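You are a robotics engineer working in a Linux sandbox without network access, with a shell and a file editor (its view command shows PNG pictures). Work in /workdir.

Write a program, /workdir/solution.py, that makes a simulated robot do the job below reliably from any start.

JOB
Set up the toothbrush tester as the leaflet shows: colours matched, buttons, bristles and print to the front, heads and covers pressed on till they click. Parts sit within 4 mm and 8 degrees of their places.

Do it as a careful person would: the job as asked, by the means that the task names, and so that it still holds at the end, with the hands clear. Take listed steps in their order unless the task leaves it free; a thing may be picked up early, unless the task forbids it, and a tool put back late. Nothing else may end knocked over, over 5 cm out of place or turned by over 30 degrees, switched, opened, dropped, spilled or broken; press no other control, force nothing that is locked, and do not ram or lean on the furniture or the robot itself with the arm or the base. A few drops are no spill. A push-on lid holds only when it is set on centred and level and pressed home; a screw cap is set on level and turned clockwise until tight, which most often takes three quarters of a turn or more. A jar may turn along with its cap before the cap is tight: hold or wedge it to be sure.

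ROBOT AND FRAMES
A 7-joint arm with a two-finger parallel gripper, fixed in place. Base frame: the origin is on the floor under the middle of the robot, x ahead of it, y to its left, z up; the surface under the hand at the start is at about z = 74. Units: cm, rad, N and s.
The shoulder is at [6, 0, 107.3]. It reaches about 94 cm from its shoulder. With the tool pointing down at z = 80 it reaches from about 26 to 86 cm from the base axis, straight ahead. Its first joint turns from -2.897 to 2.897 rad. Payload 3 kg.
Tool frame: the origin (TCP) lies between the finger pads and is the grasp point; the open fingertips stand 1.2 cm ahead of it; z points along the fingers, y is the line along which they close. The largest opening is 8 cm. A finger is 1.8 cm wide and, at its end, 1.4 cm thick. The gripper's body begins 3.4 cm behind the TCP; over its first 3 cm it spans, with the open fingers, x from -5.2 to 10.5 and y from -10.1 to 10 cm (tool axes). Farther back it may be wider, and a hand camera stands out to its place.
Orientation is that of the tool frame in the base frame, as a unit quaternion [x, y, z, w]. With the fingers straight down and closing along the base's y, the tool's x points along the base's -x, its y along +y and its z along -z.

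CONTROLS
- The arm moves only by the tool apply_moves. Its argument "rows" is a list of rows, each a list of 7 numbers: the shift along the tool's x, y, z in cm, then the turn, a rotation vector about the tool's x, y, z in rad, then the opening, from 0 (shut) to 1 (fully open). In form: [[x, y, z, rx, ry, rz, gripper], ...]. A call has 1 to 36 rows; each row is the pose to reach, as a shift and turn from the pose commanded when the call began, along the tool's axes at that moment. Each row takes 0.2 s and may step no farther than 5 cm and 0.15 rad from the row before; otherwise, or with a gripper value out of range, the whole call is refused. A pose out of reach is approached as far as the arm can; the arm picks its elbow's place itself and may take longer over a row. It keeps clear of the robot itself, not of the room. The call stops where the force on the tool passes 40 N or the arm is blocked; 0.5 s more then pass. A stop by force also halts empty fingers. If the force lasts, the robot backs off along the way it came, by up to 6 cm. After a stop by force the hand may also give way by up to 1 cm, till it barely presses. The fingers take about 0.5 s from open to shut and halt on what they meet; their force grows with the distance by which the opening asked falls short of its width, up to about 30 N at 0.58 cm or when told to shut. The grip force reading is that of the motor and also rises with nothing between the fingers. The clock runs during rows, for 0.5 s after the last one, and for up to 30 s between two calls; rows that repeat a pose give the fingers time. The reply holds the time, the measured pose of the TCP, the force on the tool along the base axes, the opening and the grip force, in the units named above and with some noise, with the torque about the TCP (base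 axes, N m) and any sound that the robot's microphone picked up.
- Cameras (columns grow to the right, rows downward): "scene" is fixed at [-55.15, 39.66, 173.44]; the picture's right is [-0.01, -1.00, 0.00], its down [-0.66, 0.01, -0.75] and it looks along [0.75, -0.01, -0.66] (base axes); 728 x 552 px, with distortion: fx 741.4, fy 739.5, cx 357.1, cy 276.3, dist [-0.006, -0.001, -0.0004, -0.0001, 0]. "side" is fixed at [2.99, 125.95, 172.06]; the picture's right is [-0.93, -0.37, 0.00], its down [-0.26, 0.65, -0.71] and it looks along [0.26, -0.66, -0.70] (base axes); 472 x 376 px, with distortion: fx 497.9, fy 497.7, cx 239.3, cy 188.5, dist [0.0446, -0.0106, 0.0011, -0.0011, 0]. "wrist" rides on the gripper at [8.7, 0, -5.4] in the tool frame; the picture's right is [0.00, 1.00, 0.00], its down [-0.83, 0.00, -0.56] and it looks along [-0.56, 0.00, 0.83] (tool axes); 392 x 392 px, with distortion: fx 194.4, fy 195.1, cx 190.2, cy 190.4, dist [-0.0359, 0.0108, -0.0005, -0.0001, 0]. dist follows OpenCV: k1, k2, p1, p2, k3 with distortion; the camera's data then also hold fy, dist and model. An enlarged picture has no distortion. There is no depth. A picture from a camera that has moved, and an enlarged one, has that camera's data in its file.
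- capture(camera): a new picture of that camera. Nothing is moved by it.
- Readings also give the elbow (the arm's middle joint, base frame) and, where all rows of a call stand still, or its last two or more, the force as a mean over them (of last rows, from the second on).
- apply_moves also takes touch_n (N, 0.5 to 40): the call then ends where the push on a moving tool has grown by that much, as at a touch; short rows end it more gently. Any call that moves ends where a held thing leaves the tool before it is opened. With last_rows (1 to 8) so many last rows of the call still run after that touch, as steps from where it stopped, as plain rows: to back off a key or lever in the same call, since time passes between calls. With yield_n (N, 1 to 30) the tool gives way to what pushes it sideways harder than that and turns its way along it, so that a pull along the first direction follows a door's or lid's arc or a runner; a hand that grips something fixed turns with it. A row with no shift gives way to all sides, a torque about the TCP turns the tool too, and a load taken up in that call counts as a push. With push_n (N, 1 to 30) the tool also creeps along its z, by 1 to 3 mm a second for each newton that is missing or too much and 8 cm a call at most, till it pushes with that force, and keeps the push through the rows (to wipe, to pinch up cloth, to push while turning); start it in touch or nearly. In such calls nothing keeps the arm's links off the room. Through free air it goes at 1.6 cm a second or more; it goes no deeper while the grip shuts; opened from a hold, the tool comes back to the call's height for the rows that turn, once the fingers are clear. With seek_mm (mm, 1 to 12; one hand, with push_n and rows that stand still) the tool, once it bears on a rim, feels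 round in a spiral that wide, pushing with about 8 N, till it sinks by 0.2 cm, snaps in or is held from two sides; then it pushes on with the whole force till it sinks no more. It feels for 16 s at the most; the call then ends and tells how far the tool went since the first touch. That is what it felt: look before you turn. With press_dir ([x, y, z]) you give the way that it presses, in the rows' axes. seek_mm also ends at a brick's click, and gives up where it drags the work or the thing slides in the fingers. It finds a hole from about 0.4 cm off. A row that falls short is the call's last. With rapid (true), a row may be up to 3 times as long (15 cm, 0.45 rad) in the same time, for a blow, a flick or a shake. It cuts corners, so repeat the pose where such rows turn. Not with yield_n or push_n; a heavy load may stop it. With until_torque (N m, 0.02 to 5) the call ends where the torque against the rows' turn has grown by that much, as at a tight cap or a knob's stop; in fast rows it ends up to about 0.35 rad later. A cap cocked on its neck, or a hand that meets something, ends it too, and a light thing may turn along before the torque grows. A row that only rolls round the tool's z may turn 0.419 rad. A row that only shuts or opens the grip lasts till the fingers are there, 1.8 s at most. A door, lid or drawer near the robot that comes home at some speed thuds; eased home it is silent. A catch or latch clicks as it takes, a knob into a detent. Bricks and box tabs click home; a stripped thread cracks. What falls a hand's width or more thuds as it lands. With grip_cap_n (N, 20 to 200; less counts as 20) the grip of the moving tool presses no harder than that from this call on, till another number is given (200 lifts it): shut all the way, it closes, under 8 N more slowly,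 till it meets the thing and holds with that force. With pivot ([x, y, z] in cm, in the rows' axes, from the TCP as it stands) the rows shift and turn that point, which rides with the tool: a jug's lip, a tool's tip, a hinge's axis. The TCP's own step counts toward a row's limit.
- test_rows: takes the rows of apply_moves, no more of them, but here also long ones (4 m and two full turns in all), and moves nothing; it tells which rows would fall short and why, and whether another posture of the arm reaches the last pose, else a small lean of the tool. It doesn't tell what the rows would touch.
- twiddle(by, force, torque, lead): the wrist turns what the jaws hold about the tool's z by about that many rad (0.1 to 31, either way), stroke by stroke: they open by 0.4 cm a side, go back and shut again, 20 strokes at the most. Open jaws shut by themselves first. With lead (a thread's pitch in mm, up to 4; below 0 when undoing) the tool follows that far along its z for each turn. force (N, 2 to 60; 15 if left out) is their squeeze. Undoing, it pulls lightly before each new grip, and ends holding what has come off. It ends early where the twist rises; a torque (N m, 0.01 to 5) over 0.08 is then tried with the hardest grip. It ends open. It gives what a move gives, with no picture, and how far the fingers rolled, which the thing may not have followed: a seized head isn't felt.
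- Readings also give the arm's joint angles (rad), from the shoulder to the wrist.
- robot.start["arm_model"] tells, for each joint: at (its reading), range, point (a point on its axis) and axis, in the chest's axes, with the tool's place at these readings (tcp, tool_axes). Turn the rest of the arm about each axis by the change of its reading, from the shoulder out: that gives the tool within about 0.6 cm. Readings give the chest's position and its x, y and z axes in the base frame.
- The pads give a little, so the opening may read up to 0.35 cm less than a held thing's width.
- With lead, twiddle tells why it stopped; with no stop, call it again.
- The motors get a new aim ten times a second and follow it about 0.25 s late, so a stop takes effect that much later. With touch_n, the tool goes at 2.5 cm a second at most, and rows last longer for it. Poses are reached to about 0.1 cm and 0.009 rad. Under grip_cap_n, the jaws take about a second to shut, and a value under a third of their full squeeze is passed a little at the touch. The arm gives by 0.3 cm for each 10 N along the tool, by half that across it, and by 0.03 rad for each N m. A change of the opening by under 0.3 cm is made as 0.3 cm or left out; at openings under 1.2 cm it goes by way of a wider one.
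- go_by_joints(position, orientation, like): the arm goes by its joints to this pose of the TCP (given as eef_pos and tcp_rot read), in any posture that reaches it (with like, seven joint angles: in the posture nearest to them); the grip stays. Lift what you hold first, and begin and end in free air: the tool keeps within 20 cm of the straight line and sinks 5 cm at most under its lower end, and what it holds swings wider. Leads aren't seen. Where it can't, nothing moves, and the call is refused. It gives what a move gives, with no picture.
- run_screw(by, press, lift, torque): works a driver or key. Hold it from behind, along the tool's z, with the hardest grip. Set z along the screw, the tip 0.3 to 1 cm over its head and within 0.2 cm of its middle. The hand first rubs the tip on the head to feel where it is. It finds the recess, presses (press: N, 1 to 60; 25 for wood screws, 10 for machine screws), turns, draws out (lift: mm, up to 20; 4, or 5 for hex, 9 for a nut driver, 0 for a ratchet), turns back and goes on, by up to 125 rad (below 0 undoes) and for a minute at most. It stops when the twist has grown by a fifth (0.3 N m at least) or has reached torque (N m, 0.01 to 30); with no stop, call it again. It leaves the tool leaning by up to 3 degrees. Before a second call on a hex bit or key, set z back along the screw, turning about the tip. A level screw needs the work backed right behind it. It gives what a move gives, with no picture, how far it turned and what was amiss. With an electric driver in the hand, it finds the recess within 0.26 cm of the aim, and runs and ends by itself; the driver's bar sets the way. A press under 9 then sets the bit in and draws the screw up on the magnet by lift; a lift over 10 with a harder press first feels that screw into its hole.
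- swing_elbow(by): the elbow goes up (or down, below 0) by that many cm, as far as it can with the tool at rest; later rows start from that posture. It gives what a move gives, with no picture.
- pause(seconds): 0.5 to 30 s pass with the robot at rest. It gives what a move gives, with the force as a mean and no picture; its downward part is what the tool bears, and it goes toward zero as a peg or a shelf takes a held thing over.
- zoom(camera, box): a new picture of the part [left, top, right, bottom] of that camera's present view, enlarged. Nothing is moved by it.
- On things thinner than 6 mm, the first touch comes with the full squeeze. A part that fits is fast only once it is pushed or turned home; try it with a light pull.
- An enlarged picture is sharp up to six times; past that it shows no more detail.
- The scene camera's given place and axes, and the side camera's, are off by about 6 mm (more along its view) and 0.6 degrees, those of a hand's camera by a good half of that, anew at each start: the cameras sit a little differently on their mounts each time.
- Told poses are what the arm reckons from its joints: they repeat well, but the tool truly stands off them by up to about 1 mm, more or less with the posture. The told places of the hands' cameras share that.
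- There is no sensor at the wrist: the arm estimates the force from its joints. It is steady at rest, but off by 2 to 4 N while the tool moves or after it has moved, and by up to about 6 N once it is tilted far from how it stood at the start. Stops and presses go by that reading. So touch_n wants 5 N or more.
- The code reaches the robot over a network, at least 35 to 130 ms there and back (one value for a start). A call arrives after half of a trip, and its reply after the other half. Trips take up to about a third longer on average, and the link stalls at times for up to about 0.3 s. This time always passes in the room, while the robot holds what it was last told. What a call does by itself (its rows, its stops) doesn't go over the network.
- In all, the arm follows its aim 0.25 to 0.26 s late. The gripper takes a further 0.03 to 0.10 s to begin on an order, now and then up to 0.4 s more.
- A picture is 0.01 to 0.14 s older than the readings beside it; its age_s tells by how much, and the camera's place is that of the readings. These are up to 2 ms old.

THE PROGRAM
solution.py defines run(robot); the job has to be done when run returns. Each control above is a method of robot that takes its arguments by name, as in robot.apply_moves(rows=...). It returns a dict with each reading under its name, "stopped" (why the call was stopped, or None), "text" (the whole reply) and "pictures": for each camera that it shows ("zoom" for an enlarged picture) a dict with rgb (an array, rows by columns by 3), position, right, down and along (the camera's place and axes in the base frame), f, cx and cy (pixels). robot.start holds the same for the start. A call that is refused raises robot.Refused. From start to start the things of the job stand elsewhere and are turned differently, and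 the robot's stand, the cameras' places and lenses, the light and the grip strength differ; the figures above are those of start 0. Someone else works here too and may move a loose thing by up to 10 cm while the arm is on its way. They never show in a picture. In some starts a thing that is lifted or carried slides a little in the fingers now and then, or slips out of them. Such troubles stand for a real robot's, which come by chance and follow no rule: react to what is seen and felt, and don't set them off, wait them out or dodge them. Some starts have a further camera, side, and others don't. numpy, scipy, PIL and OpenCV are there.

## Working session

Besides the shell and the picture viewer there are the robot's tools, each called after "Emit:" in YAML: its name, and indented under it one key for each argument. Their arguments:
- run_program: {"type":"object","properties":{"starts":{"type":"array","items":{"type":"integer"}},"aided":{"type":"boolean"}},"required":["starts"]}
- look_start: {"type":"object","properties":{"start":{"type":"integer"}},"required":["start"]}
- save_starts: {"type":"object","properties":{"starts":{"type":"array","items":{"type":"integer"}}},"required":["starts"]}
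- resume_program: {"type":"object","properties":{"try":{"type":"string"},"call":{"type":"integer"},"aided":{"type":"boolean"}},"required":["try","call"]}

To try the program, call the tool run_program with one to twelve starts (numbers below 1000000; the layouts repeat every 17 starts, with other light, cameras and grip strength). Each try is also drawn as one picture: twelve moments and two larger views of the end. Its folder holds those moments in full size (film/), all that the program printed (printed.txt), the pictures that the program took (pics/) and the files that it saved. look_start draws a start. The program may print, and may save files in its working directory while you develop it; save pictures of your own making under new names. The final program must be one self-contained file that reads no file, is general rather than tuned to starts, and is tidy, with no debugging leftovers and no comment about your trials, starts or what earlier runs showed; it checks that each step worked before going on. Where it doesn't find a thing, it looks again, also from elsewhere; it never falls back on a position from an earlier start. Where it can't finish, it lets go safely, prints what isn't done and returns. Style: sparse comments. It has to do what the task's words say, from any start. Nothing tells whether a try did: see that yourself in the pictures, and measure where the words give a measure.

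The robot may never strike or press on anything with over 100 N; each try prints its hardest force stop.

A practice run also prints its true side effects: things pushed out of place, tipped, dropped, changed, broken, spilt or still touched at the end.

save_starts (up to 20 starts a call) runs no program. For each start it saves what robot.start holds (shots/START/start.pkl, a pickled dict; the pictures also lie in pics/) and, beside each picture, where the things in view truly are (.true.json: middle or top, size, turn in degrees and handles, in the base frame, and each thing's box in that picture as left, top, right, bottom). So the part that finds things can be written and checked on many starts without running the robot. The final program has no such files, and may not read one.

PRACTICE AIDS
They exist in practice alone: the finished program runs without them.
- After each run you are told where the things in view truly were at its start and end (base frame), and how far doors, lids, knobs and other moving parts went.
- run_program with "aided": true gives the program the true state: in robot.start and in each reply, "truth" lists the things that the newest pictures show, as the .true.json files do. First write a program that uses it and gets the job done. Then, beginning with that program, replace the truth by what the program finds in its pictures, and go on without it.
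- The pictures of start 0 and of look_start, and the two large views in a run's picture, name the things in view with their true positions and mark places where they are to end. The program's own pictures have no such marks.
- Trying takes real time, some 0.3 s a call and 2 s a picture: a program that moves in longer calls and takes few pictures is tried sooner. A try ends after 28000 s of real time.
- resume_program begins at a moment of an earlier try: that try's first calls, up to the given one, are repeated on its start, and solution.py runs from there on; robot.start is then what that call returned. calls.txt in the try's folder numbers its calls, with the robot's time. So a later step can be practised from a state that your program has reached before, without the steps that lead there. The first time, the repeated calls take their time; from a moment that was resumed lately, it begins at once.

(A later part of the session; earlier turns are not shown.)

```bash
cd /workdir; cat src/7_plan.py
```

```text
# ---------------------------------------------------------------- planning

HOVER = 6.0
LOW = 4.7                       # a load is carried at least this high over the table
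NOTHING = np.zeros((1, 3))      # stands for no surface at all
SYMMETRY = {"cradle": 2, "cover": 4}


@dataclass(eq=False)
class Grasp:
    T: np.ndarray       # the tool's pose in the thing's frame
    width: float
    cost: float = 0.0
    play: float = 1.8   # how much wider the fingers stand as they come down
    skew: float = 0.0   # how far the hand must lean across the thing to reach it

    def tool(self, T):
        return T @ self.T @ pose(R=turn(self.skew * X))

    def akin(self, other):
        """Whether both hold the same corner of the card, with each finger on the same face."""
        return self.T[0, 3] * other.T[0, 3] > 0 and self.T[:3, 1] @ other.T[:3, 1] > 0


def level(tool):
    return lean_of(tool) > 1.5


def backed(tool, distance):
    """Where the hand comes from: from above, or from behind if it is level."""
    return shifted(tool, distance * (-tool[:3, 2] if level(tool) else Z))


def grasps(points, yaws, tilts, width, cost=0.0):
    return [Grasp(pose(point, down(yaw, tilt)), width, cost + 0.05 * k)
            for k, point in enumerate(points) for yaw in yaws for tilt in tilts]


FRONT, BACK = -np.pi / 2, np.pi / 2
TILTS = (0, -0.25, 0.25, -0.5, 0.5)
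ASIDE = (0, -0.5, 0.5, -1, 1, -1.57, 1.57, -2.3, 2.3, 3.14)
GRASPS = {
    "cradle": [grasp for yaw, width in ((FRONT, 4.0), (BACK, 4.0), (0, 4.8), (np.pi, 4.8)) for grasp in
               grasps([(0, 0, 2.2), (0, 0, 2.55)], [yaw], TILTS + (-0.8, 0.8), width, 0.01 * width)
               + grasps([turn(yaw * Z) @ (-1.4, 0, 2.3)], [yaw], (0.55, 0.65, 0.8), width)],
    "handle": [grasp for a in ASIDE for grasp in grasps([(0, 0, 12)], [FRONT + a], TILTS, 2.35, 0.3 * abs(a))],
    "head": [grasp for a in ASIDE for grasp in grasps([(0, 0, 4.9)], [FRONT + a], TILTS, 0.9, 0.3 * abs(a))],
    "cover": grasps([(0, 0, 1.6), (0, 0, 1.9)], (FRONT, BACK, 0, np.pi), TILTS, 1.9),
    "card": [grasp for side in (-1, 1) for way, cost in ((1, 0), (-1, 2.5)) for grasp in
             grasps([(9.0 * side, 0, 13.0)], [0 if side * way > 0 else np.pi],
                    -way * np.array([0, 0.3, 0.6, 0.97, 1.08, 1.2]), 0.3, cost)],
}
# Where a lying part is taken: heights along its axis, and how far above that axis.
LYING = {"cradle": ((2.45, 1.7, 1.1), (0, 0.7, 1.4)), "handle": ((11.3, 9.5), (0.1, 0.45, 0.8)),
         "head": ((4.9,), (0.4, 0.7, 0.95)), "cover": ((1.5, 1.0), (0.45, 0.8))}


def grasps_for(part):
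    """The ways to take a part as it rests."""
    R = part.T[:3, :3]
    if R[2, 2] > 0.8 or part.kind == "card":
        return GRASPS[part.kind]
    heights, lifts = LYING[part.kind]
    size = np.ptp(part.shape.vertices, axis=0)
    if part.kind in ROUND:
        across = [(unit(np.cross(R[:, 2], Z)), 2.45 if part.kind == "handle" else 0.9, heights)]
    else:
        across = [(R[:, k], size[k], heights if k < 2 else (size[k] / 2,)) for k in range(3) if abs(R[2, k]) < 0.35]
    found = []
    for axis, width, heights in across:
        for y in (axis, -axis):
            z = -unit(Z - y * y[2])
            axes = np.c_[np.cross(y, z), y, z]
            found += [Grasp(inverse(part.T) @ pose(apply(part.T, height * Z) - lift * z, axes @ turn(tilt * Y)),
                            width, 0.05 * k + 0.3 * lift)
                      for k, height in enumerate(heights) for lift in lifts for tilt in np.arange(-0.45, 0.8, 0.15)]
    return found


def hand_boxes(opening):
    """Lowest and highest (x, |y|, z) of boxes round the hand, in the tool frame. The first three are a finger."""
    h = opening / 2
    return np.array([[(-0.95, h, -1.1), (0.95, h + 1.45, 1.22)],
                     [(-1.1, h + 0.4, -2.0), (1.1, h + 2.2, -0.6)],
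                     [(-1.3, h + 0.4, -3.4), (1.3, h + 2.9, -2.0)],
                     [(-3.3, -3.3, -11), (3.3, 10.3, -3.4)],
                     [(-5.3, -2.3, -9), (10.6, 2.3, -3.4)],
                     [(-5.5, -5.5, -30), (5.5, 5.5, -11)]])


def box_gap(points, low, high):
    if not len(points):
        return np.inf
    out = np.maximum(low - points, points - high)
    return (norm(np.maximum(out, 0)) + np.minimum(out.max(1), 0)).min()


class Planner:
    """Finds grasps and paths that the arm reaches and that keep clear of the things on the table."""

    def __init__(self, arm, table):
        self.arm, self.table = arm, table

    def surfaces(self, *but):
        return np.vstack([NOTHING] + [apply(thing.T, thing.shape.skin) for thing in self.table.known(*but)])

    def clearance(self, T, opening, surfaces, load=None, thinner=0.3):
        """The least gap from the hand, or from a load (thing, its pose in the tool frame), to these surfaces
        and the table. The fingers, whose shape is known best, count as somewhat thinner."""
        local = apply(inverse(T), surfaces[norm(surfaces - T[:3, 3]) < 34])
        folded = np.c_[local[:, 0], abs(local[:, 1]), local[:, 2]]
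        gaps = []
        for i, (low, high) in enumerate(hand_boxes(opening)):
            corners = apply(T, box(*zip(low * (1, 0, 1) - high * Y, high)))
            gaps.append(min(box_gap(folded, low, high), self.table.gap(corners)) + thinner * (i < 3))
        if load:
            thing, grip = load
            corners = thing.shape.vertices
            gaps += [box_gap(apply(inverse(grip), local), corners.min(0), corners.max(0)),
                     thing.points(T @ grip)[:, 2].min() - TABLE]
        return min(gaps)

    def elbow_room(self, T, surfaces, drift=0.0):
        """The least gap from the wrist and forearm to these surfaces. It counts as small where the elbow
        or the wrist is stretched, and as negative beyond the arm's reach."""
        joints = self.arm.solve(T)
        if joints is None:
            return -1.0
        centres, radii = self.arm.limbs(joints)
        gaps = np.minimum(self.table.gap(centres[:, None]), cdist(centres, surfaces).min(1)) - radii - drift
        return min(*gaps, 10 + 9 * joints[1], 8 * joints[3] - 2.9, 1.6 + 8 * abs(joints[5]), 20 - 10 * abs(joints[4]))

    def reachable(self, T, surfaces, drift=0.0):
        return self.elbow_room(T, surfaces, drift) > 1.5

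    def risk(self, part, T, grasp, surfaces):
        """What it costs that the arm comes near other things as it comes down on the part, were that at T."""
        tool, opening = grasp.tool(T), grasp.width + grasp.play
        own = apply(inverse(grasp.T), part.shape.skin)
        if min(box_gap(np.c_[own[:, 0], abs(own[:, 1]), own[:, 2]], *b) for b in hand_boxes(opening)[3:]) < 0.3:
            return np.inf
        hand = min(self.clearance(backed(tool, distance), opening, surfaces) for distance in (0, 1.5, 3.5, HOVER))
        stations = [tool, backed(tool, HOVER)] + [shifted(tool, 30 * Z)] * int(level(tool))
        arm = hand > 0.42 and min(self.elbow_room(station, surfaces) for station in stations)
        return 0.3 * max(0.7 - hand, 0) + 0.3 * max(4.5 - arm, 0) if arm > 1.5 else np.inf

    def takes(self, part, *ignored, among=None):
        """The grasps with which the hand gets at the part where it is."""
        surfaces, found = self.surfaces(part, *ignored), []
        for grasp in grasps_for(part) if among is None else among:
            options = [grasp, replace(grasp, play=0.9, cost=grasp.cost + 0.7)]
            if part.kind == "card" and part.T[2, 2] > 0.99:
                options += [replace(grasp, skew=skew, cost=grasp.cost + 5) for skew in (-0.06, 0.06, -0.13, 0.13)]
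            for option in options:
                risk = self.risk(part, part.T, option, surfaces)
                if risk < np.inf:
                    found.append(replace(option, cost=option.cost + risk))
                    break
        return [grasp for grasp in found if not grasp.skew] or found

    def link(self, part, options, targets, check=None):
        """The best of the grasps that serves at one of the targets, given as (pose, cost), with that pose."""
        if not options or not targets:
            return None
        surfaces, holds = self.surfaces(part), np.array([grasp.T for grasp in options])
        tools = np.array([T for T, _ in targets])[:, None] @ holds
        costs = (lean_of(tools) ** 2 + lean_of(part.T @ holds) ** 2 + [0.3 * part.mishaps(hold) for hold in holds]
                 + 0.04 * abs(wrap(twist_of(tools) - self.arm.bearing(tools) - np.pi))
                 + np.add.outer([cost for _, cost in targets], [grasp.cost for grasp in options]))
        lowest = (tools[..., 2, :3] @ box((-5.3, 10.6), (0,), (-3.4,)).T).min(-1) + tools[..., 2, 3]
        costs[(lean_of(tools) > 1.45) | (lowest < TABLE + 0.4)] = np.inf
        least, best = np.inf, None
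        for i, k in zip(*np.unravel_index(np.argsort(costs, axis=None, kind="stable"), costs.shape)):
            if costs[i, k] >= least:
                break
            grasp, target = options[k], targets[i][0]
            total = costs[i, k] + self.risk(part, target, Grasp(grasp.T, grasp.width), surfaces)
            if total < least and (check is None or check(grasp, target)):
                least, best = total, (grasp, target)
        return best

    def room(self, part, T, surfaces):
        """The gap round the part, were it at T."""
        corners = part.shape.vertices
        return box_gap(apply(inverse(T), surfaces), corners.min(0), corners.max(0))

    def stopovers(self, part):
        """Poses on free spots of the table, with their costs, from which the part is easier to take."""
        surfaces, plinth = self.surfaces(part), self.table.plinth.T
        spots = apply(plinth, box(np.arange(-39, 40, 3), np.arange(-18, 16, 3), (0,)))
        around = lathe((0, 4))[::4]
        spots = spots[self.table.bare((spots[:, None] + around).reshape(-1, 3)).reshape(len(spots), -1).all(1)]
        room = np.minimum(cdist(spots[:, :2], surfaces[:, :2]).min(1), 13)
        chosen = []
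        for k in np.argsort(0.25 * abs(norm(spots[:, :2]) - 52) - room):
            if room[k] > 4 and len(chosen) < 6 and all(norm(spots[k] - spot) > 8 for spot in chosen):
                chosen.append(spots[k])
        tips = [(0.4, 1)] if part.kind in SYMMETRY else []
        if tips and part.T[2, 2] < -0.5:
            tips += [(1.57, 2), (2.2 if part.kind == "cover" else 1.95, 2.5)]
        rests = [(np.eye(3), 0.0)] + [(turn(tip * axis), cost) for tip, cost in tips for axis in (X, -X, Y, -Y)]
        if part.T[2, 2] < 0.8 and part.kind != "card":
            rests.append((part.T[:3, :3], 5))
        found = []
        for k, spot in enumerate(chosen):
            for R, cost in rests:
                for yaw in np.arange(12) * np.pi / 6:
                    T = part.resting(turn(yaw * Z) @ R)
                    T = shifted(T, (spot - part.middle(T)) * (1, 1, 0))
                    if self.room(part, T, surfaces) > 2 and self.table.bears(part, T):
                        found.append((T, cost + 0.1 * k + (0 if part.faced else angle(T[:3, 1], spot * (1, 1, 0)))))
        return found

    def obstacles(self, part):
        """A grasp that only loose parts are in the way of, and those parts."""
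        loose = [other for other in self.table.known(part) if other.kind in ROUND and not other.done]
        choices = [(grasp, [other for other in loose if self.hinders(other, other.T, part, grasp)])
                   for grasp in self.takes(part, *loose)]
        return min(choices, key=lambda choice: len(choice[1]) + choice[0].cost, default=(None, []))

    def hinders(self, other, T, part, grasp):
        return self.risk(part, part.T, grasp, apply(T, other.shape.skin)) > self.risk(part, part.T, grasp, NOTHING) + 0.4

    def ways_apart(self, part):
        """The top of a small part, and the shifts that give it the most room."""
        surfaces, skin = self.surfaces(part), apply(part.T, part.shape.skin)
        top = skin[skin[:, 2] > skin[:, 2].max() - 0.1].mean(0)
        others = surfaces[surfaces[:, 2] > skin[:, 2].min() + 0.2]

        def merit(way):
            return (sum(self.room(part, shifted(part.T, t * way), others) for t in (0.2, 0.5, 1))
                    - 2 * max(norm((top + way)[:2]) - 80, 0))

        ways = [way for way in lathe((0, 4.5))[::2] if self.table.bears(part, shifted(part.T, way))]
        return top, sorted(ways, key=merit, reverse=True)[:3]

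    def ways_off(self, card):
        """The middle of a card that rests on other things, and the shifts that best bring it down on the table."""
        top, surfaces, heights = card.middle() + 0.15 * Z, self.surfaces(card), card.points()[:, 2]
        surfaces, axes = surfaces[surfaces[:, 2] < heights.max()], turn(yaw_of(card.T) * Z)

        def under(way):
            return (abs((surfaces - top - way) @ axes[:, :2]) < (10.6, 7.6)).all(1)

        def toll(way):
            swept = np.any([under(t * way) for t in np.linspace(0, 1, 6)], 0) & ~under(0)
            inset = apply(inverse(self.table.edge), top + way)[1]
            return (swept @ np.where(surfaces[:, 2] > heights.min(), 1, 0.05) + under(way).sum() + norm(way)
                    + inset + 30 * max(8 - inset, norm((top + way)[:2]) - 80, 0))

        ways = lathe(*[(TABLE + 0.5 - top[2], distance) for distance in range(4, 23, 3)])[::2]
        return top, sorted(ways, key=toll)[:5]

    def way_out(self, part):
        """Where to set the shut fingertips on a part that is hemmed in, and the shift that draws it clear."""
        surfaces = self.surfaces(part)
        top, ways = self.ways_off(part) if part.kind == "card" else self.ways_apart(part)
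        hands = [down(self.arm.bearing(part.T) + np.pi + aside, tilt) for tilt in (0, -0.15, 0.15, -0.4, 0.4, -0.65, 0.65)
                 for aside in sorted(np.arange(-11, 13) * np.pi / 12, key=abs)]
        hands.sort(key=lambda R: part.mishaps(inverse(part.T) @ pose(R=R)))
        for margin, way, R in product((0.9, 0.3), ways, hands):
            edges = box((-0.9, 0.9), (0,), (1.2,)) @ R.T
            edges = edges[edges[:, 2] < edges[:, 2].min() + 0.3]
            for lead in (0, 0.4, 0.8)[:1 + len(edges)]:
                tool = pose(top + lead * unit(way) - edges.mean(0), R)
                stations = [shifted(tool, d) for d in (0 * Z, way, way * (0.5, 0.5, 0), 1.5 * Z, HOVER * Z)]
                if (all(self.clearance(T, 0, surfaces, thinner=margin) > margin + 0.25 for T in stations)
                        and all(self.reachable(T, surfaces) for T in stations)):
                    return tool, way * (1, 1, 0)
        return None

    def way_to_edge(self, card, options):
        """Poses by which a flat card slides to where the hand can take it by a corner that juts over the edge."""
        edge, surfaces = self.table.edge, self.surfaces(card)
        face = pose(R=turn(np.sign(card.T[2, 1]) * np.pi / 2 * X)) @ pose(-7 * Z)
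        us, vs, yaws = np.arange(-62, 63, 2), np.arange(2, 62, 2), np.arange(24) * np.pi / 12
        spots, low = box(us, vs, (0,)), apply(inverse(edge), surfaces[surfaces[:, 2] < TABLE + 0.5])
        gaps = np.array([cdist(*(p @ turn(yaw * Z)[:, :2] / (10, 7) for p in (spots, low)), "chebyshev").min(1) - 1
                         for yaw in yaws])
        places = apply(edge, spots)
        open_ground = (self.table.bare(places) | (norm(places - card.middle()) < 15)) & (spots[:, 1] > 3)
        toll = np.where(open_ground & (norm(places[:, :2]) < 83), 1 + 100 * np.maximum(0.2 - gaps, 0), np.inf)
        toll = np.pad(toll.reshape(len(yaws), len(us), len(vs))[:, 1:-1, 1:-1], ((0,), (1,), (1,)), constant_values=np.inf)

        def laid(k, i, j, inset=0.0):
            return edge @ standing(us[i], vs[j] + inset, 0.15, yaws[k]) @ face

        here, steps = inverse(edge) @ card.T @ inverse(face), box(*[(-1, 0, 1)] * 3).astype(int)
        start = (round(yaw_of(here) / yaws[1]) % len(yaws), abs(us - here[0, 3]).argmin(), abs(vs - here[1, 3]).argmin())
        cost = np.full(toll.shape, np.inf)
        cost[start] = 0
        for _ in range(100):
            reached = ndimage.grey_erosion(cost, structure=-0.3 * norm(steps).reshape(3, 3, 3), mode="wrap")
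            cost = np.minimum(cost, reached + toll)
        for k, i in zip(*np.unravel_index(np.argsort(cost[:, :, 1], axis=None), cost.shape[:2])):
            if not cost[k, i, 1] < 400:
                return []
            moved = laid(k, i, 1, inset=0.7)
            jutting = [grasp for grasp in options if self.table.gap(grasp.tool(moved)[None, :3, 3]) > 1.5]
            if any(self.risk(card, moved, grasp, surfaces) < 0.3 for grasp in jutting):
                cells = [np.array([k, i, 1])]
                while tuple(cells[-1]) != start:
                    around = (cells[-1] + steps) % cost.shape
                    cells.append(around[np.argmin(cost[tuple(around.T)] + 0.3 * norm(steps))])
                return [laid(*cell) for cell in cells[-2::-1] or cells]

    def stroke(self, card, way):
        """Poses of the open fingertips on the card's middle that take it along as much of the way as they can."""
        surfaces, best = self.surfaces(card), []
        for yaw in np.arange(24) * np.pi / 12:
            tools = [pose(card.middle(T) + 1.35 * Z, down(yaw_of(T) + yaw)) for T in [card.T, *way]]
            tools = list(takewhile(lambda T: self.clearance(shifted(T, 0.3 * Z), 8, surfaces) > 0.7 and self.reachable(T, surfaces), tools))
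            best = max(best, tools, key=len)
        return best

    def low_road(self, goal, opening, load):
        """Stations that lead low along a line before the plinth, and then up beside the goal."""
        arm, plinth, surfaces = self.arm, self.table.plinth.T, self.surfaces(load[0])
        for distance in range(8, 15):
            for tilt in (0, 0.12, 0.25):
                top = pose(goal[:3, 3] - distance * plinth[:3, 1], down(yaw_of(plinth) + FRONT, tilt))
                foot = shifted(top, (TABLE + LOW - load[0].points(top @ load[1])[:, 2].min()) * Z)
                corner = shifted(foot, (arm.aim - foot)[:3, 3] @ plinth[:3, 0] * plinth[:3, 0])
                poses = [corner] + arm.line(corner, foot, 2.0) + arm.line(foot, top, 2.0)
                if (all(self.clearance(T, opening, surfaces, load) > 2.05 for T in poses)
                        and all(self.reachable(T, surfaces, drift=4) for T in poses[::-3])):
                    return corner, foot, top
        return ()

    def path(self, goal, opening, load=None):
        """Two stations, over the start and over the goal, drawn in where the arm's reach is short."""
        arm, start = self.arm, self.arm.aim
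        surfaces = self.surfaces(*(load or ())[:1])
        if not self.reachable(goal, surfaces):
            return None
        ends = start, goal
        needs = [min(1.5, self.clearance(T, opening, surfaces, load) - 0.15) for T in ends]
        near = norm(goal[:2, 3] - start[:2, 3]) < 3 and norm(rotvec(inverse(start) @ goal)) < 0.3

        def clear(poses, need):
            return all(self.clearance(T, opening, surfaces, load) >= need for T in poses)

        @cache
        def station(end, height, pull):
            T = ends[end]
            over = shifted(T, (height - T[2, 3]) * Z - pull * turn(arm.bearing(T) * Z) @ X)
            leg = arm.line(T, over, 1.5)
            fine = np.allclose(over, T) or all(self.reachable(T, surfaces) for T in leg[::-5]) and clear(leg, needs[end])
            return over if fine else None

        heights = np.r_[start[2, 3], goal[2, 3], np.arange(TABLE + 8, TABLE + 60, 2.5)]
        options = product(heights, (0, 6, 14, 24), (0, 6, 14, 24))
        for height, *pulls in sorted(options, key=lambda o: abs(o[0] - start[2, 3]) + abs(o[0] - goal[2, 3])
                                     - 0.1 * o[0] + 1.5 * (o[1] + o[2])):
            first, second = (station(end, height, pull) for end, pull in enumerate(pulls))
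            if first is None or second is None:
                continue
            across = arm.line(first, second, 2.0)
            if near and clear(across, min(needs)):
                return first, second
            if load and min(load[0].points(T @ load[1])[:, 2].min() for T in across) < TABLE + LOW - 0.2:
                continue
            if clear(across, 2.0) and all(self.reachable(T, surfaces, drift=4) for T in across[::-3]):
                return first, second
        return None
```

```bash
cd /workdir; sed -n 1,330p src/8_job.py
```

```text
# ---------------------------------------------------------------- the job

ENTRY = {"cradle": 0.7, "handle": 1.0, "head": 1.8, "cover": 1.8, "card": 1.8}     # how deep a part goes on
CLICKING = ("head", "cover")
PLAY = {    # how far a thing that takes a part may be from where it was last seen
    "plinth": (0.3, 0.3, 0.05, 0, 0, 0.01), "cradle": (0.1, 0.1, 0.02, 0, 0, 0.02),
    "handle": (0.2, 0.2, 0.02, 0.015, 0.015, 0.03), "head": (0.3, 0.3, 0.02, 0.01, 0.01, 0.08),
}
TRIES = 10


class Job:
    def __init__(self, robot):
        self.arm = Arm(robot)
        self.eye = Eye(self.arm)
        self.table = Table()
        self.planner = Planner(self.arm, self.table)
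        self.plinth = self.table.plinth
        self.first_bearing = self.arm.bearing(self.arm.at)
        self.held = self.grip = None        # the part in the hand, and its pose in the tool frame
        self.attempts = 0                   # to mount it with this grip

    # ------------------------------------------------------------ moving

    def go(self, goal):
        """Takes the tool to a pose by a clear path; tells whether there was one."""
        arm = self.arm
        stations = self.planner.path(goal, max(arm.opening, arm.width), self.held and (self.held, self.grip))
        if stations is None:
            return False
        arrived = arm.through(stations) and arm.raise_elbow() and (np.allclose(stations[-1], goal) or arm.through([goal]))
        self.check_grip()
        if not arrived:
            raise Trouble("the arm was stopped on its way")
        return True

    def reach(self, goal, what):
        if not self.go(goal):
            raise Trouble(f"there is no way to {what}")

    def withdraw(self):
        """Rises clear of everything and takes a plain posture, from wherever the arm has got to."""
        arm = self.arm
        bearing = arm.bearing(arm.at)
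        height = TABLE + (50 if self.held else 40)
        plain = pose((55 * np.cos(bearing), 55 * np.sin(bearing), height), down(bearing + np.pi))
        arm.through([shifted(arm.at, 3 * Z)])
        self.check_grip()
        if not self.go(plain):
            arm.through([shifted(arm.at, max(0, height - arm.at[2, 3]) * Z)])
            arm.by_joints(plain, arm.solve(plain))
            self.check_grip()
        if not self.held:
            arm.width = 8

    def check_grip(self):
        part = self.held
        if part:
            part.T = self.arm.at @ self.grip
            if self.arm.opening < 0.1:
                self.held, part.T, part.lost, part.fallen, part.refuted = None, None, part.T, True, ()
                raise Trouble(f"the {part.name} slipped out")

    def held_grasp(self):
        return Grasp(inverse(self.grip), self.arm.opening)

    def let_go(self):
        arm = self.arm
        arm.follow([shifted(arm.aim, (arm.at[2, 3] - arm.aim[2, 3]) * Z)])
        arm.jaws(arm.opening + 1.7, 4)
        self.held = None
        arm.shift(HOVER * Z, 0.8)

    def view_from(self, target, yaw, elevation, distance):
        station = self.eye.station(target, yaw, elevation, distance)
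        surfaces = self.planner.surfaces(self.held)
        return self.planner.clearance(station, 8, surfaces, self.held and (self.held, self.grip)) > 2 and self.go(station)

    def views_of(self, thing, margin, count):
        """Close pictures of a thing from several sides."""
        middle, distance, views = thing.middle(), 16 + 0.6 * thing.size, []
        for aside, elevation in ((0.7, 1.05), (-0.7, 1.05), (0, 1.45), (1.7, 1.15), (-1.7, 1.15), (0, 0.8), (3.1, 1.3)):
            yaw = np.arctan2(middle[1], middle[0]) + np.pi + aside
            if len(views) < count and any(self.view_from(middle, yaw, elevation, distance + d) for d in (0, 8, 18, 30)):
                views.append(self.eye.shoot(thing.points(), margin))
        if len(views) < 2:
            raise Trouble(f"the camera does not get at the {thing.name}")
        return views

    # ------------------------------------------------------------ looking round

    def find_plinth(self):
        for swing in (0.3, 1.0, -0.4, 1.7, -1.1, 2.4):
            bearing = np.clip(self.first_bearing - swing * np.copysign(1, self.first_bearing), -2.2, 2.2)
            middle = np.array([55 * np.cos(bearing), 55 * np.sin(bearing), TABLE])
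            if self.view_from(middle, bearing + np.pi, 1.35, 46):
                if self.table.seek([self.eye.wide()], self.plinth, middle, 45):
                    return
        raise Trouble("the plinth was not found")

    def overview(self, wider=False):
        """Wide pictures of the table round the plinth."""
        T, front = self.plinth.T, yaw_of(self.plinth.T) + FRONT
        spots = [((-36, 0, 0), 1.33, 44), ((-14, 0, 0), 1.33, 42), ((0, 29, 13), 0.75, 52), ((10, 0, 0), 1.33, 42),
                 ((30, 0, 0), 1.33, 44)]
        if wider:
            spots = [((u, v, 0), 1.2, 45) for u, v in ((48, -5), (25, 18), (0, 12), (-25, 18), (-50, 5), (0, -12))]
        views = []
        for target, elevation, distance in spots:
            if any(self.view_from(apply(T, target), front, elevation, distance + more) for more in (0, 7)):
                views.append(self.eye.wide(self.held.pieces() if self.held else ()))
        if not views:
            raise Trouble("the camera does not get over the table")
        return views

    def calibrate(self, wide):
        top, front = apply(self.plinth.T, 3 * Z), yaw_of(self.plinth.T) + FRONT
        views = []
        for aside, elevation, distance in ((0, 1.5, 27), (-1.5, 1.35, 30), (1.4, 1.35, 30), (0.8, 1.0, 29),
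                                           (-0.7, 1.1, 36), (0, 0.85, 28)):
            if self.view_from(top, front + aside, elevation, distance):
                views.append(self.eye.shoot(self.plinth.points(), 1.0))
        if len(views) < 4 or self.eye.calibrate(views + wide, self.plinth) > 0.6:
            raise Trouble("the camera could not be calibrated")
        if not any(self.table.read_labels(view) for view in views[::-1]):
            raise Trouble("the labels could not be read")

    def prepare(self):
        self.arm.through([shifted(self.arm.at, max(0, TABLE + 40 - self.arm.at[2, 3]) * Z)])
        self.find_plinth()
        views = self.overview()
        if not self.table.seek(views, self.plinth, self.plinth.T[:3, 3], 20):
            raise Trouble("the plinth was lost from sight")
        self.table.seek(views, self.table.leaflet, self.plinth.T[:3, 3], 60)
        self.calibrate(views)
        self.take_stock(views)

    def take_stock(self, views):
        if self.table.take_stock(views, self.held):
            for part in self.table.take_stock(views + self.overview(wider=True), self.held):
                part.fallen, part.refuted = not part.fallen, ()

    def survey(self):
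        """Looks anew where everything is."""
        self.withdraw()
        views, before = self.overview(), self.plinth.T
        self.table.follow(views, self.plinth, before[:3, 3], 14)
        for part in self.table.parts:
            if part.done or part.clicked:
                part.T = self.plinth.T @ inverse(before) @ part.T
        self.take_stock(views)

    # ------------------------------------------------------------ looking closely

    def sight(self, thing, slack, reach, starts=None):
        """Measures a thing's pose anew in an enlarged picture; tells whether it was where it should be."""
        view = self.eye.shoot(thing.points(), reach)
        found = best_fit([view], thing, starts or [thing.T], slack, reach, self.table.known())
        if found.share > 0.5:
            thing.T = found.T
        return found.share > 0.5

    def sight_held(self):
        """Measures how the part sits between the fingers; tells whether that is sure."""
        self.check_grip()
        part, tool = self.held, self.arm.at
        card = part.kind == "card"
        for far in (False, True, False):
            view = self.eye.shoot(part.points(), 4 if far else 0.8, held=True)
            found = fit_held(view, part, tool, self.grip, self.arm.opening, self.table.known(), far)
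            if found.share > 0.55:
                part.T, self.grip = found.T, inverse(tool) @ found.T
            if found.share > 0.8 and not far or card:
                break
        return found.share > (0.9 if card else 0.55)

    def examine(self, part):
        """Measures the whole pose of a part from several sides."""
        views = self.views_of(part, 3, 3 if part.fallen or part.kind != "card" else 2)
        found = fit(views, part, part.T, (1, 1, 0.2, 0.02, 0.02, 0.1), 1.0, self.table.known())
        if part.kind == "card" and found.share > 0.7:
            part.T = found.T
        elif not self.table.settle(views, part):
            part.refuted += (part.middle(),)
            raise Trouble(f"the {part.name} is not where it seemed to be")
        if part.kind == "card":
            self.table.tell_front(views, part)

    # ------------------------------------------------------------ taking parts

    def goal(self, part):
        yaw = yaw_of(part.base.T if part.kind == "cover" else self.plinth.T)
        return standing(*apply(part.base.T, part.seat), yaw)

    def goals(self, part):
        count = SYMMETRY.get(part.kind, 1)
        return [(self.goal(part) @ standing(0, 0, 0, 2 * np.pi * k / count), 0.0) for k in range(count)]

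    def serving(self, card):
        """The grasps with which the card can be mounted."""
        return [grasp for grasp in GRASPS["card"] if self.planner.link(card, [grasp], self.goals(card))]

    def second_grasp(self, card, grasp, T):
        """A grasp that serves for mounting the card, and to which the hand can turn as the card stands at T."""

        def turns_to(other, _):
            return all(self.arm.solve(tool) is not None for tool in self.arm.line(T @ grasp.T, T @ other.T))

        return self.planner.link(card, list(filter(grasp.akin, self.serving(card))), [(T, 0)], turns_to)

    def route(self, part, options, direct=True):
        """Chooses a grasp and where to bring the part with it: to its place, or else to a stopover."""
        planner, goals, verdicts = self.planner, self.goals(part), {}

        def in_sight(grasp, _):
            return part.kind != "cover" or lean_of(grasp.T) < 0.6

        def helps(grasp, T):
            if part.kind == "card":
                return self.second_grasp(part, grasp, T)
            if T[2, 2] > 0.8 or not direct or norm(T[2, :3] - part.T[2, :3]) > 0.1:
                return True
            if id(T) not in verdicts:
                moved = replace(part, T=T)
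                serving = planner.takes(moved, part, among=[other for other in grasps_for(moved) if lean_of(other.T) < 1.45])
                upright = [(other, cost) for other, cost in stopovers if other[2, 2] > 0.8]
                verdicts[id(T)] = planner.link(part, serving, goals, in_sight) or planner.link(part, serving, upright)
            return verdicts[id(T)]

        choice = direct and part.faced and planner.link(part, options, goals, in_sight)
        if choice:
            return choice
        stopovers = planner.stopovers(part)
        return planner.link(part, options, stopovers, helps)

    def approach(self, part, direct):
        """Brings the open hand over the part and gives the grasp."""
        examined = part.fallen or part.kind == "card"
        if examined:
            self.examine(part)
        for _ in range(5):
            choice = self.route(part, self.planner.takes(part), direct)
            if choice:
                grasp, believed, shunned = choice[0], part.T, part.shunned
                self.arm.width, part.shunned = min(grasp.width + grasp.play, 8), (*shunned, grasp.T)
                if not self.go(backed(grasp.tool(part.T), HOVER)):
                    continue
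                if level(self.arm.at):
                    return grasp
                starts = None if examined else likenesses(part, part.T)
                if self.sight(part, (0.3, 0.3, 0, 0, 0, 0.03) if examined else FLAT, 0.6, starts):
                    change, part.shunned = inverse(believed) @ part.T, shunned
                    if norm(change[:3, 3]) < 0.6 and norm(rotvec(change)) < 0.2:
                        return grasp
                    continue
            elif examined and direct:
                self.free(part)
            self.examine(part)
            examined = True
        raise Trouble(f"the hand does not get at the {part.name}")

    def free(self, part):
        """Makes room round a part that the hand does not get at."""
        if part.kind == "card" and abs(part.T[2, 1]) > 0.7:
            self.shift_card(part)
            raise Trouble("the card had to be slid, and wants a new look")
        choice = part.kind != "card" and self.planner.way_out(part)
        if choice:
            return self.drag(part, *choice)
        grasp, others = self.planner.obstacles(part)
        if not others:
            raise Trouble(f"the {part.name} is hemmed in")
        for other in others:
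            self.take(other, direct=False)
            self.put_aside(lambda _, T: not self.planner.hinders(other, T, part, grasp))

    def drag(self, part, tool, way):
        """Draws a part into the open with the shut fingertips on its top."""
        arm = self.arm
        arm.jaws(0)
        self.reach(shifted(tool, HOVER * Z), f"the {part.name}")
        part.shunned += (inverse(part.T) @ tool,)
        if not arm.trim(shifted(tool, 0.6 * Z), 0.5, touch_n=9):
            raise Trouble(f"the fingers did not get down to the {part.name}")
        arm.trim(shifted(tool, -0.1 * Z), 0.15)
        arm.press(arm.line(arm.aim, shifted(arm.aim, way), 0.3), push_n=8)
        arm.shift(HOVER * Z, 0.5)
        part.T, part.fallen = shifted(part.T, 0.7 * way), True

    def shift_card(self, card):
        """Moves a lying card on: off what it rests on, or else to the table's edge."""
        self.table.find_edge()
        if self.table.edge is None:
            raise Trouble("the table's edge was not found")
        if card.middle()[2] < TABLE + 0.6:
            self.slide(card)
        elif choice := self.planner.way_out(card):
            self.drag(card, *choice)
        else:
            raise Trouble("the card is hemmed in")
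        card.lost = card.T

    def slide(self, card):
        """Slides a card that lies flat towards the table's edge, with the open fingertips on its face."""
        arm = self.arm
        serving = self.serving(card)
        options = [grasp for grasp in GRASPS["card"] if any(map(grasp.akin, serving))]
        tools = self.planner.stroke(card, self.planner.way_to_edge(card, options))
        if len(tools) < 2:
            raise Trouble("there is no way to slide the card to the table's edge")
        arm.jaws(8)
        self.reach(shifted(tools[0], HOVER * Z), "the card")
        arm.trim(shifted(tools[0], -0.3 * Z), 0.3, touch_n=7)
        for T in tools[1:]:
            arm.press(arm.line(arm.aim, shifted(T, (arm.aim[2, 3] - T[2, 3]) * Z), 0.7), push_n=8)
        arm.shift(HOVER * Z, 0.5)
        card.T = tools[-1] @ inverse(tools[0]) @ card.T

    def take(self, part, direct=True):
        arm = self.arm
        if part.T is None:
            raise Trouble(f"the {part.name} was not found")
        grasp = self.approach(part, direct)
        tool = grasp.tool(part.T)
        arm.trim(backed(tool, HOVER - 0.5))
        there = arm.trim(tool, 0.5, touch_n=9)
        if there:
            arm.jaws(0, 5)
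```

```bash
cd /workdir; sed -n 331,620p src/8_job.py; cat dev.py
```

```text
        if not there or arm.opening < 0.1 or abs(arm.opening - grasp.width) > 0.55:
            part.shunned += (grasp.T,)
            arm.jaws(grasp.width + grasp.play)
            arm.through([backed(arm.aim, HOVER)], 1.0)
            raise Trouble(f"the fingers did not get round the {part.name}")
        part.refuted, self.attempts = (), 0
        self.lift(part, grasp)

    def lift(self, part, grasp):
        """Takes up the part that the fingers have shut on; they have centred it between them."""
        off = inverse(grasp.tool(part.T)) @ self.arm.at
        self.held, self.grip = part, inverse(grasp.T @ pose(off[:3, 3] * (1, 0, 1), turn(rotvec(off) * Y)))
        if grasp.skew:
            self.draw_in(part, grasp)
        self.arm.shift((2.5 if part.kind in SYMMETRY else HOVER) * Z, 0.8)

    def draw_in(self, card, grasp):
        """Slides the card with its holder into reach and sets it upright, as it binds in the slot if it leans."""
        holder = self.table.holders["card"]
        way = -np.sign(card.T[:3, 1] @ card.T[:3, 3]) * card.T[:3, 1]
        for distance in 21 * abs(grasp.skew) + np.array([1.7, 1.5]):
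            self.arm.trim(shifted(card.T @ inverse(self.grip), distance * way), 0.15)
        if holder.T is not None:
            holder.T = shifted(holder.T, distance * way)

    def deliver(self, part):
        """Mounts the held part, or takes it anew where the grip does not serve for that."""
        sure = self.sight_held() or self.attempts == 1
        choice = self.route(part, [self.held_grasp()], sure and self.attempts < 3)
        self.attempts += 1
        if choice is None:
            raise Trouble(f"there is no way to bring the {part.name} to its place")
        grasp, target = choice
        if norm(target[:3, 3] - self.goal(part)[:3, 3]) > 0.01:
            self.set_down(part, target)
            if part.kind == "card":
                self.regrip(part, target)
            else:
                self.let_go()
        elif part.kind == "card":
            self.mount_card(part)
        else:
            self.mount(part, inverse(self.goal(part)) @ target)

    def set_down(self, part, T):
        """Lowers the held part onto the table."""
        arm = self.arm
        self.reach(shifted(T, HOVER * Z) @ inverse(self.grip), f"set the {part.name} down")
        self.sight_held()
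        arm.trim(shifted(T, 2 * Z) @ inverse(self.grip), 0.5, touch_n=9)
        arm.trim(shifted(T, -1.0 * Z) @ inverse(self.grip), 0.15, touch_n=7)
        self.check_grip()
        part.fallen = True

    def regrip(self, card, T):
        """Turns the loosened fingers on the standing card to a grasp that serves for mounting."""
        arm = self.arm
        grasp, _ = self.second_grasp(card, self.held_grasp(), T)
        arm.jaws(0.9, 6)
        arm.trim(T @ grasp.T, 0.5)
        arm.jaws(0, 5)
        card.T, self.attempts = T, 1
        self.lift(card, grasp)

    def put_aside(self, check=None):
        """Stands the held part on a free spot."""
        part = self.held
        choice = self.planner.link(part, [self.held_grasp()], self.planner.stopovers(part), check)
        if choice is None:
            raise Trouble(f"there is no room to set the {part.name} down")
        self.set_down(part, choice[1])
        self.let_go()

    # ------------------------------------------------------------ mounting parts

    def aim(self, part):
        self.sight_held()
        base = part.base
        slack = np.add(PLAY[base.kind], (0, 0, 0.2 * lean_of(self.arm.at) ** 2, 0, 0, 0))
        if not self.sight(base, slack, 0.5):
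            if base is not self.plinth:
                self.confirm(base)
            raise Trouble(f"the {base.name} was not seen where it was")

    def short_of(self, part):
        return (self.arm.at @ self.grip)[2, 3] - self.goal(part)[2, 3]

    def feel(self):
        """Lets the tool feel round for the opening under the part."""
        self.arm.press([self.arm.aim] * 3, push_n=10, seek_mm=4)
        self.check_grip()

    def push(self, limit, home):
        """Pushes down in small steps, up to a force; tells whether the part went home."""
        for _ in range(14):
            if home() or self.arm.force[2] > limit:
                break
            self.arm.shift(-0.2 * Z, 0.07)
        return home()

    def clicked(self):
        return any("snap" in sound or "click" in sound for sound in self.arm.sounds)

    def mount(self, part, twist):
        arm, entry, clicks = self.arm, ENTRY[part.kind], part.kind in CLICKING

        def tool(rise):
            return shifted(self.goal(part) @ twist, rise * Z) @ inverse(self.grip)

        def entered():
            return self.short_of(part) < (1.1 if clicks else 0.3)

        # A light part would bounce far from a height, so it stays low for as long as it can.
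        if self.short_of(part) < -6:
            for station in self.planner.low_road(tool(entry + 2.2), arm.opening, (part, self.grip)):
                self.go(station)
            self.sight_held()
            self.reach(tool(entry + 2.2), f"bring the {part.name}")
        else:
            self.reach(tool(HOVER), f"bring the {part.name}")
            self.aim(part)
        for attempt in range(4):
            arm.trim(tool(entry + 1.2))
            self.aim(part)
            arm.trim(tool(entry + 0.35), 0.4)
            arm.sounds.clear()
            if arm.trim(tool(-0.4), 0.12, touch_n=11) or not entered():
                self.sight_held()
            if not entered() and (attempt or not clicks):
                self.feel()
            if entered():
                break
            arm.shift((entry + 1.2 - self.short_of(part)) * Z, 0.3)
        else:
            self.attempts += 1
            raise Trouble(f"the {part.name} did not go on")
        if clicks:
            self.push(33, self.clicked)
            part.clicked = self.clicked()
        else:
            self.push(14, lambda: self.short_of(part) < 0.2)
        self.let_go()
        self.confirm(part)

    def press_top(self, part):
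        """Presses a head or cover home with the shut fingertips."""
        arm = self.arm
        top = apply(part.T, part.shape.vertices[:, 2].max() * Z)
        arm.jaws(0)
        self.reach(pose(top + 4.2 * Z, down(yaw_of(self.plinth.T) + FRONT)), f"press on the {part.name}")
        arm.sounds.clear()
        arm.shift(-4.5 * Z, 0.15, touch_n=8)
        self.push(45, self.clicked)
        part.clicked, firm = self.clicked(), arm.force[2] > 40
        arm.shift(HOVER * Z, 0.8)
        arm.jaws(4)
        self.confirm(part, firm)

    def straighten(self, head):
        """Turns a head on its handle, a little too far and back, which leaves the handle midway in its play."""
        arm, hold, spin = self.arm, GRASPS["head"][0], self.askew(head)
        arm.width = hold.width + hold.play
        self.reach(shifted(head.T @ hold.T, HOVER * Z), f"the {head.name}")
        if arm.trim(head.T @ hold.T, 0.5, touch_n=9):
            arm.jaws(0, 5)
            for back in (spin + np.copysign(0.08, spin), spin):
                arm.trim(head.T @ standing(0, 0, 0, -back) @ hold.T)
        self.let_go()
        self.confirm(head)

    def mount_card(self, card):
        """Dips the corner under the hand into the slot, draws it to the slot's end and swings the rest in."""
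        arm, depth, lean, inset = self.arm, ENTRY["card"], 0.13, 1.2
        side = np.sign(inverse(self.grip)[0, 3])

        def tool(lean, inset, dip):
            mouth = pose(((10 - inset) * side, 0, depth), turn(lean * side * Y))
            return self.goal(card) @ mouth @ pose((-10 * side, 0, -dip)) @ inverse(self.grip)

        def dipped():
            return apply(self.goal(card), depth * Z)[2] - apply(arm.at @ self.grip, 10 * side * X)[2]

        self.reach(tool(lean, inset, -HOVER), "bring the card")
        self.aim(card)
        for _ in range(3):
            arm.trim(tool(lean, inset, -1.5), 0.4, touch_n=9)
            self.aim(card)
            arm.trim(tool(lean, inset, 0.9), 0.1, touch_n=6)
            if dipped() < 0.6:
                self.feel()
            if dipped() > 0.6:
                break
        else:
            arm.shift(HOVER * Z, 0.4)
            self.attempts += 2
            raise Trouble("the card did not find the slot")
        across = self.goal(card)[:3, 1]
        beside = (arm.at[:3, 3] - tool(lean, inset, 0.9)[:3, 3]) @ across * across
        for T in [tool(lean, inset, 0.9)] + [tool(share * lean, -0.25, 0.9) for share in (1, 0.6, 0.3, 0)]:
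            arm.trim(shifted(T, beside), 0.15)
        arm.trim(shifted(tool(0, -0.1, depth + 0.3), beside), 0.12, touch_n=7)
        self.check_grip()
        self.let_go()
        self.confirm(card)

    def seated(self, part):
        goal = self.goal(part)
        middle = part.shape.vertices[:, 2].max() / 2 * Z
        return norm(apply(part.T, middle) - apply(goal, middle)) < 0.38 and norm(rotvec(inverse(goal) @ part.T)) < 0.13

    def askew(self, part):
        """How far a head's bristles are turned from the front; a few degrees count as nothing."""
        spin = wrap(yaw_of(part.T) - yaw_of(self.goal(part)))
        return spin if part.kind == "head" and abs(spin) > 0.1 else 0

    def confirm(self, part, pressed=False):
        """Checks in pictures that the part sits in its place."""
        part.T, part.done, part.fallen = self.goal(part), False, True
        spins = (0, -0.25, 0.25, -0.5, 0.5, -0.8, 0.8) if part.kind == "head" else (0,)
        starts = [part.T @ standing(0, 0, 0, spin) for spin in spins]
        seen = part.kind != "card" and self.sight(part, (0.3, 0.3, 0.1, 0.01, 0.01, 0.05), 0.4, starts)
        if not (seen and self.seated(part)):
            part.T = self.goal(part)
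            starts = [T @ pose(rise * Z, turn(lean * X)) for T in starts for rise in (0, 0.7) for lean in (0, -0.04, 0.04)]
            views = self.views_of(part, 1, 3)
            found = best_fit(views, part, starts, (0.5, 0.5, 0.3, 0.05, 0.05, 0.1), 0.7, self.table.known())
            if found.share < 0.5:
                part.clicked = False
                raise Trouble(f"the {part.name} is not in its place")
            part.T = found.T
            if part.kind == "card" and part.lost is not None:
                self.table.tell_front(views, part)
        part.clicked = part.clicked or pressed and self.seated(part)
        part.done = part.clicked and not self.askew(part) if part.kind in CLICKING else self.seated(part)
        part.fallen = not part.done

    def perched(self, part):
        """Whether a head or cover is on its base, so that it only wants pressing or turning."""
        return (part.kind in CLICKING and part.T is not None and not self.held
                and norm(part.T[:3, 3] - self.goal(part)[:3, 3]) < 1.2 and part.T[2, 2] > 0.97)

    # ------------------------------------------------------------ the whole

    def attempt(self, step, *arguments):
        """Runs a step; tells whether it got through."""
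        try:
            step(*arguments)
        except (Trouble, self.arm.robot.Refused, ValueError, cv2.error) as trouble:
            print(trouble)
            return False
        return True

    def due(self):
        """The next part in the leaflet's order that can still be mounted."""
        return next((part for part in self.table.parts
                     if not part.done and part.tries < TRIES and (part.base is self.plinth or part.base.done)), None)

    def advance(self, part):
        part.tries += 1
        if self.held and self.held is not part:
            self.put_aside()
        if self.perched(part):
            return self.straighten(part) if self.askew(part) else self.press_top(part)
        if not self.held:
            self.take(part)
        self.deliver(part)

    def work(self):
        if any(self.attempt(self.prepare) for _ in range(3)):
            while part := self.due():
                if not self.attempt(self.advance, part):
                    self.attempt(self.survey)
        for _ in range(3):
            if self.held and not self.attempt(self.put_aside):
                self.attempt(self.survey)
        left = [part.name for part in self.table.parts if not part.done]
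        if left:
            self.attempt(self.withdraw)
        print("not done: " + ", ".join(left) if left else "the tester is set up")


def run(robot):
    Job(robot).work()

# ---- development harness
import sys, pickle, traceback, time as _time
_run=run
def _tt(tr):
    KIND={'brush cradle':('cradle','white'),'back card':('card','sky'),'tester plinth':('plinth','blue'),'leaflet':('leaflet','white')}
    out=[]
    for t in tr:
        n=t['name']; w=n.split(); kind,ink=KIND.get(n) or ((n,'grey') if 'holder' in n else (w[-1],w[0])); out.append((kind,ink,t))
    return out
def run(robot):
    global fit
    sys.stdout=open('out.txt','w',buffering=1); np.set_printoptions(precision=2,suppress=True,linewidth=200)
    S=dict(truth=[],n=0,t=0,views=[],fits=[],last={},q=[])
    def uv(p):
        T=S['job'].plinth.T; return None if T is None else apply(inverse(T),p).round(1)
    S['uv']=uv
    class R:
        start=robot.start; Refused=robot.Refused
        def __getattr__(self,name):
            f=getattr(robot,name)
            def g(**k):
                if name=='apply_moves' and 'job' in S and globals().get('meddle'): meddle(S,k)
                r=f(**k); S['n']+=1; S['t']=r.get('time_s',S['t']); S['text']=r.get('text','') if name=='apply_moves' else S.get('text','')
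                if 'joint angles' in r and name!='zoom': S['q'].append((S['n'],r['joint angles'],r['eef_pos'],r['tcp_rot']))
                if r.get('truth'):
                    S['truth']=_tt(r['truth'])
                    for kind,ink,t in S['truth']:
                        if kind=='cradle': continue
                        o=S['last'].get(t['name']); S['last'][t['name']]=t
                        if o and 'job' in S and not (S['job'].held and (S['job'].held.kind,S['job'].held.ink)==(kind,ink)) and norm(np.array(o['centre'])-t['centre'])>0.8: print(f"   !! {t['name']} {o['centre']} {o['yaw']} -> {t['centre']} {t['yaw']} tilt {t['tilt']} uv {uv(t['centre'])}")
                if name=='apply_moves' and (r['stopped'] or r.get('heard')): print(f"   [{S['n']}] {({a:b for a,b in k.items() if a not in ('rows','press_dir')})} uv {uv(r['eef_pos'])} F {r['force']} op {r['opening']} {str(r['stopped'])[8:].split(';')[0].replace('the force on the tool changed by as much as was asked','TOUCH')} {r.get('heard','')}")
                return r
            return g
    z0=Eye.zoom
    def zoom(self,*a,**k):
        v=z0(self,*a,**k); v.id=len(S['views']); v.truth=S['truth']; v.call=S['n']
        S['views'].append(dict(rgb=v.rgb.astype(np.uint8),f=v.f,cx=v.centre[0],cy=v.centre[1],tool=v.tool,at=self.arm.at.copy(),camera=v.camera,opening=self.arm.opening,truth=S['truth'],call=S['n'])); return v
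    Eye.zoom=zoom
    f0=fit
    def fit(views,thing,T,slack,reach,others=(),frame=None):
        r=f0(views,thing,T,slack,reach,others,frame)
        S['fits'].append(dict(views=[v.id for v in views],kind=thing.kind,ink=thing.ink,T0=T,T=r.T,share=r.share,slack=slack,reach=reach,frame=frame,others=[(o.kind,o.ink,o.T) for o in others if o is not thing and o.kind!='fingers']))
        return r
    def err(thing,T=None):
        T=thing.T if T is None else T
        if T is None: return 'None'
        c=[t for k,i,t in S['truth'] if (k,i)==(thing.kind,thing.ink)]
        m=apply(T,(thing.shape.vertices.min(0)+thing.shape.vertices.max(0))/2)
        if not c: return f'{m}'
        t=min(c,key=lambda t:norm(t['centre']-m)); per={'cradle':np.pi,'cover':np.pi/2}.get(thing.kind,2*np.pi)
        return f"err {m-t['centre']} yaw {np.degrees(wrap(yaw_of(T)-np.radians(t['yaw']),per)):.1f} tilt {np.degrees(angle(T[:3,2],Z)):.1f}/{t['tilt']}"
    def bad(thing):
        c=[t for k,i,t in S['truth'] if (k,i)==(thing.kind,thing.ink)]
        return c and min(norm((t['centre']-thing.middle())[:2]) for t in c)>0.6
    def trace(cls,name,after=None,before=None):
        f=getattr(cls,name)
        def g(self,*a,**k):
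            if before: print(before(self,*a))
            n=len(S['fits']); r=f(self,*a,**k)
            if after: print(after(self,r,*a),'share %.2f v%s'%(max([x['share'] for x in S['fits'][n:]]),S['fits'][-1]['views'][-1]) if len(S['fits'])>n else '')
            return r
        setattr(cls,name,g)
    trace(Table,'take_stock',lambda s,r,*a:'  stock '+'; '.join(f'{t.name} {err(t)}' for t in [*s.holders.values(),*s.parts] if not t.done and (t.T is None or bad(t))))
    trace(Job,'sight',lambda s,r,t,*a:f'  sight {t.name} {r} {err(t)}')
    trace(Job,'sight_held',lambda s,r:f"  held {r} op {s.arm.opening} slip {(s.grip@S['grip0'])[:3,3]} {np.degrees(rotvec(s.grip@S['grip0']))} {err(s.held)}")
    def took(s,r,p,*a):
        S['grip0']=g=inverse(s.grip); return f'  grasp {g[:3,3]} yaw {np.degrees(twist_of(g)):.0f} lean {angle(g[:3,2],-Z):.2f} opening {s.arm.opening}'
    trace(Job,'take',took,lambda s,p,*a:f"TAKE {p.name} call {S['n']} t {S['t']}")
    for nm in ('mount','mount_card','set_down','regrip','press_top','drag','free','straighten','slide'): trace(Job,nm,None,lambda s,p,*a,nm=nm:f"{nm.upper()} {p.name} call {S['n']} t {S['t']}")
    trace(Job,'push',lambda s,r,*a:f'  push {r} F {s.arm.force} short {s.short_of(s.held) if s.held else 0:.2f}')
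    trace(Job,'examine',lambda s,r,p:f'  examined {err(p)} up {p.T[2,:3]} uv {uv(p.middle())}')
    trace(Job,'confirm',lambda s,r,p,*a:f'  {"CONFIRMED" if p.done else "UNSEATED"} {p.name} {err(p)}')
    trace(Eye,'calibrate',lambda s,r,*a:f'  calibrate {r:.2f} {s.mount[:3,3]-CAMERA[:3,3]} {np.degrees(rotvec(inverse(CAMERA)@s.mount))} {err(a[1])}')
    trace(Job,'survey',None,lambda s:f"SURVEY call {S['n']}")
    th0=Arm.through
    def through(self,st,*a,**k):
        r=th0(self,st,*a,**k)
        if not r:
            o=inverse(self.at)@st[-1]; 'left the tool' in S['text'] or print('  !! fell short',S['n'],o[:3,3],rotvec(o),'q',self.joints,'model',self.solve(st[-1]),S['text'][-120:].replace('\n',' '))
        return r
    Arm.through=through
    tk0=Job.lift
    def lift(self,p,g):
        a=self.arm; m=a.solve(a.at); Sf=self.planner.surfaces(p); c,rad=a.limbs(a.joints); gap=(cdist(c,Sf).min(1)-rad).min()
        dev=-1 if m is None else norm(c-a.limbs(m)[0])[:4].max()
        if gap<3.5 or not 0<=dev<1.2: print(f'  limbs gap {gap:.1f} dev {dev:.1f} q {a.joints}')
        tk0(self,p,g); S['grip0']=inverse(self.grip)
    Job.lift=lift
    at0=Job.attempt
    def attempt(self,step,*a):
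        def w(*a):
            try: step(*a)
            except (ValueError,cv2.error,robot.Refused): traceback.print_exc(file=sys.stdout); raise
        return at0(self,w,*a)
    Job.attempt=attempt
    i0=Job.__init__
    def init(self,r): S['job']=self; i0(self,r)
    Job.__init__=init
    try: (globals().get('experiment') or _run)(R())
    except Exception: traceback.print_exc(file=sys.stdout)
    if 'job' not in S: sys.stdout.close(); sys.stdout=sys.__stdout__; print(open('out.txt').read()); return
    j=S['job']; print('END calls',S['n'],'t',S['t'],'done',sum(p.done for p in j.table.parts))
    pickle.dump(S['q'],open('q.pkl','wb'))
    pickle.dump((S['views'],S['fits'],j.eye.mount),open('log.pkl','wb'))
    sys.stdout.close(); sys.stdout=sys.__stdout__
```

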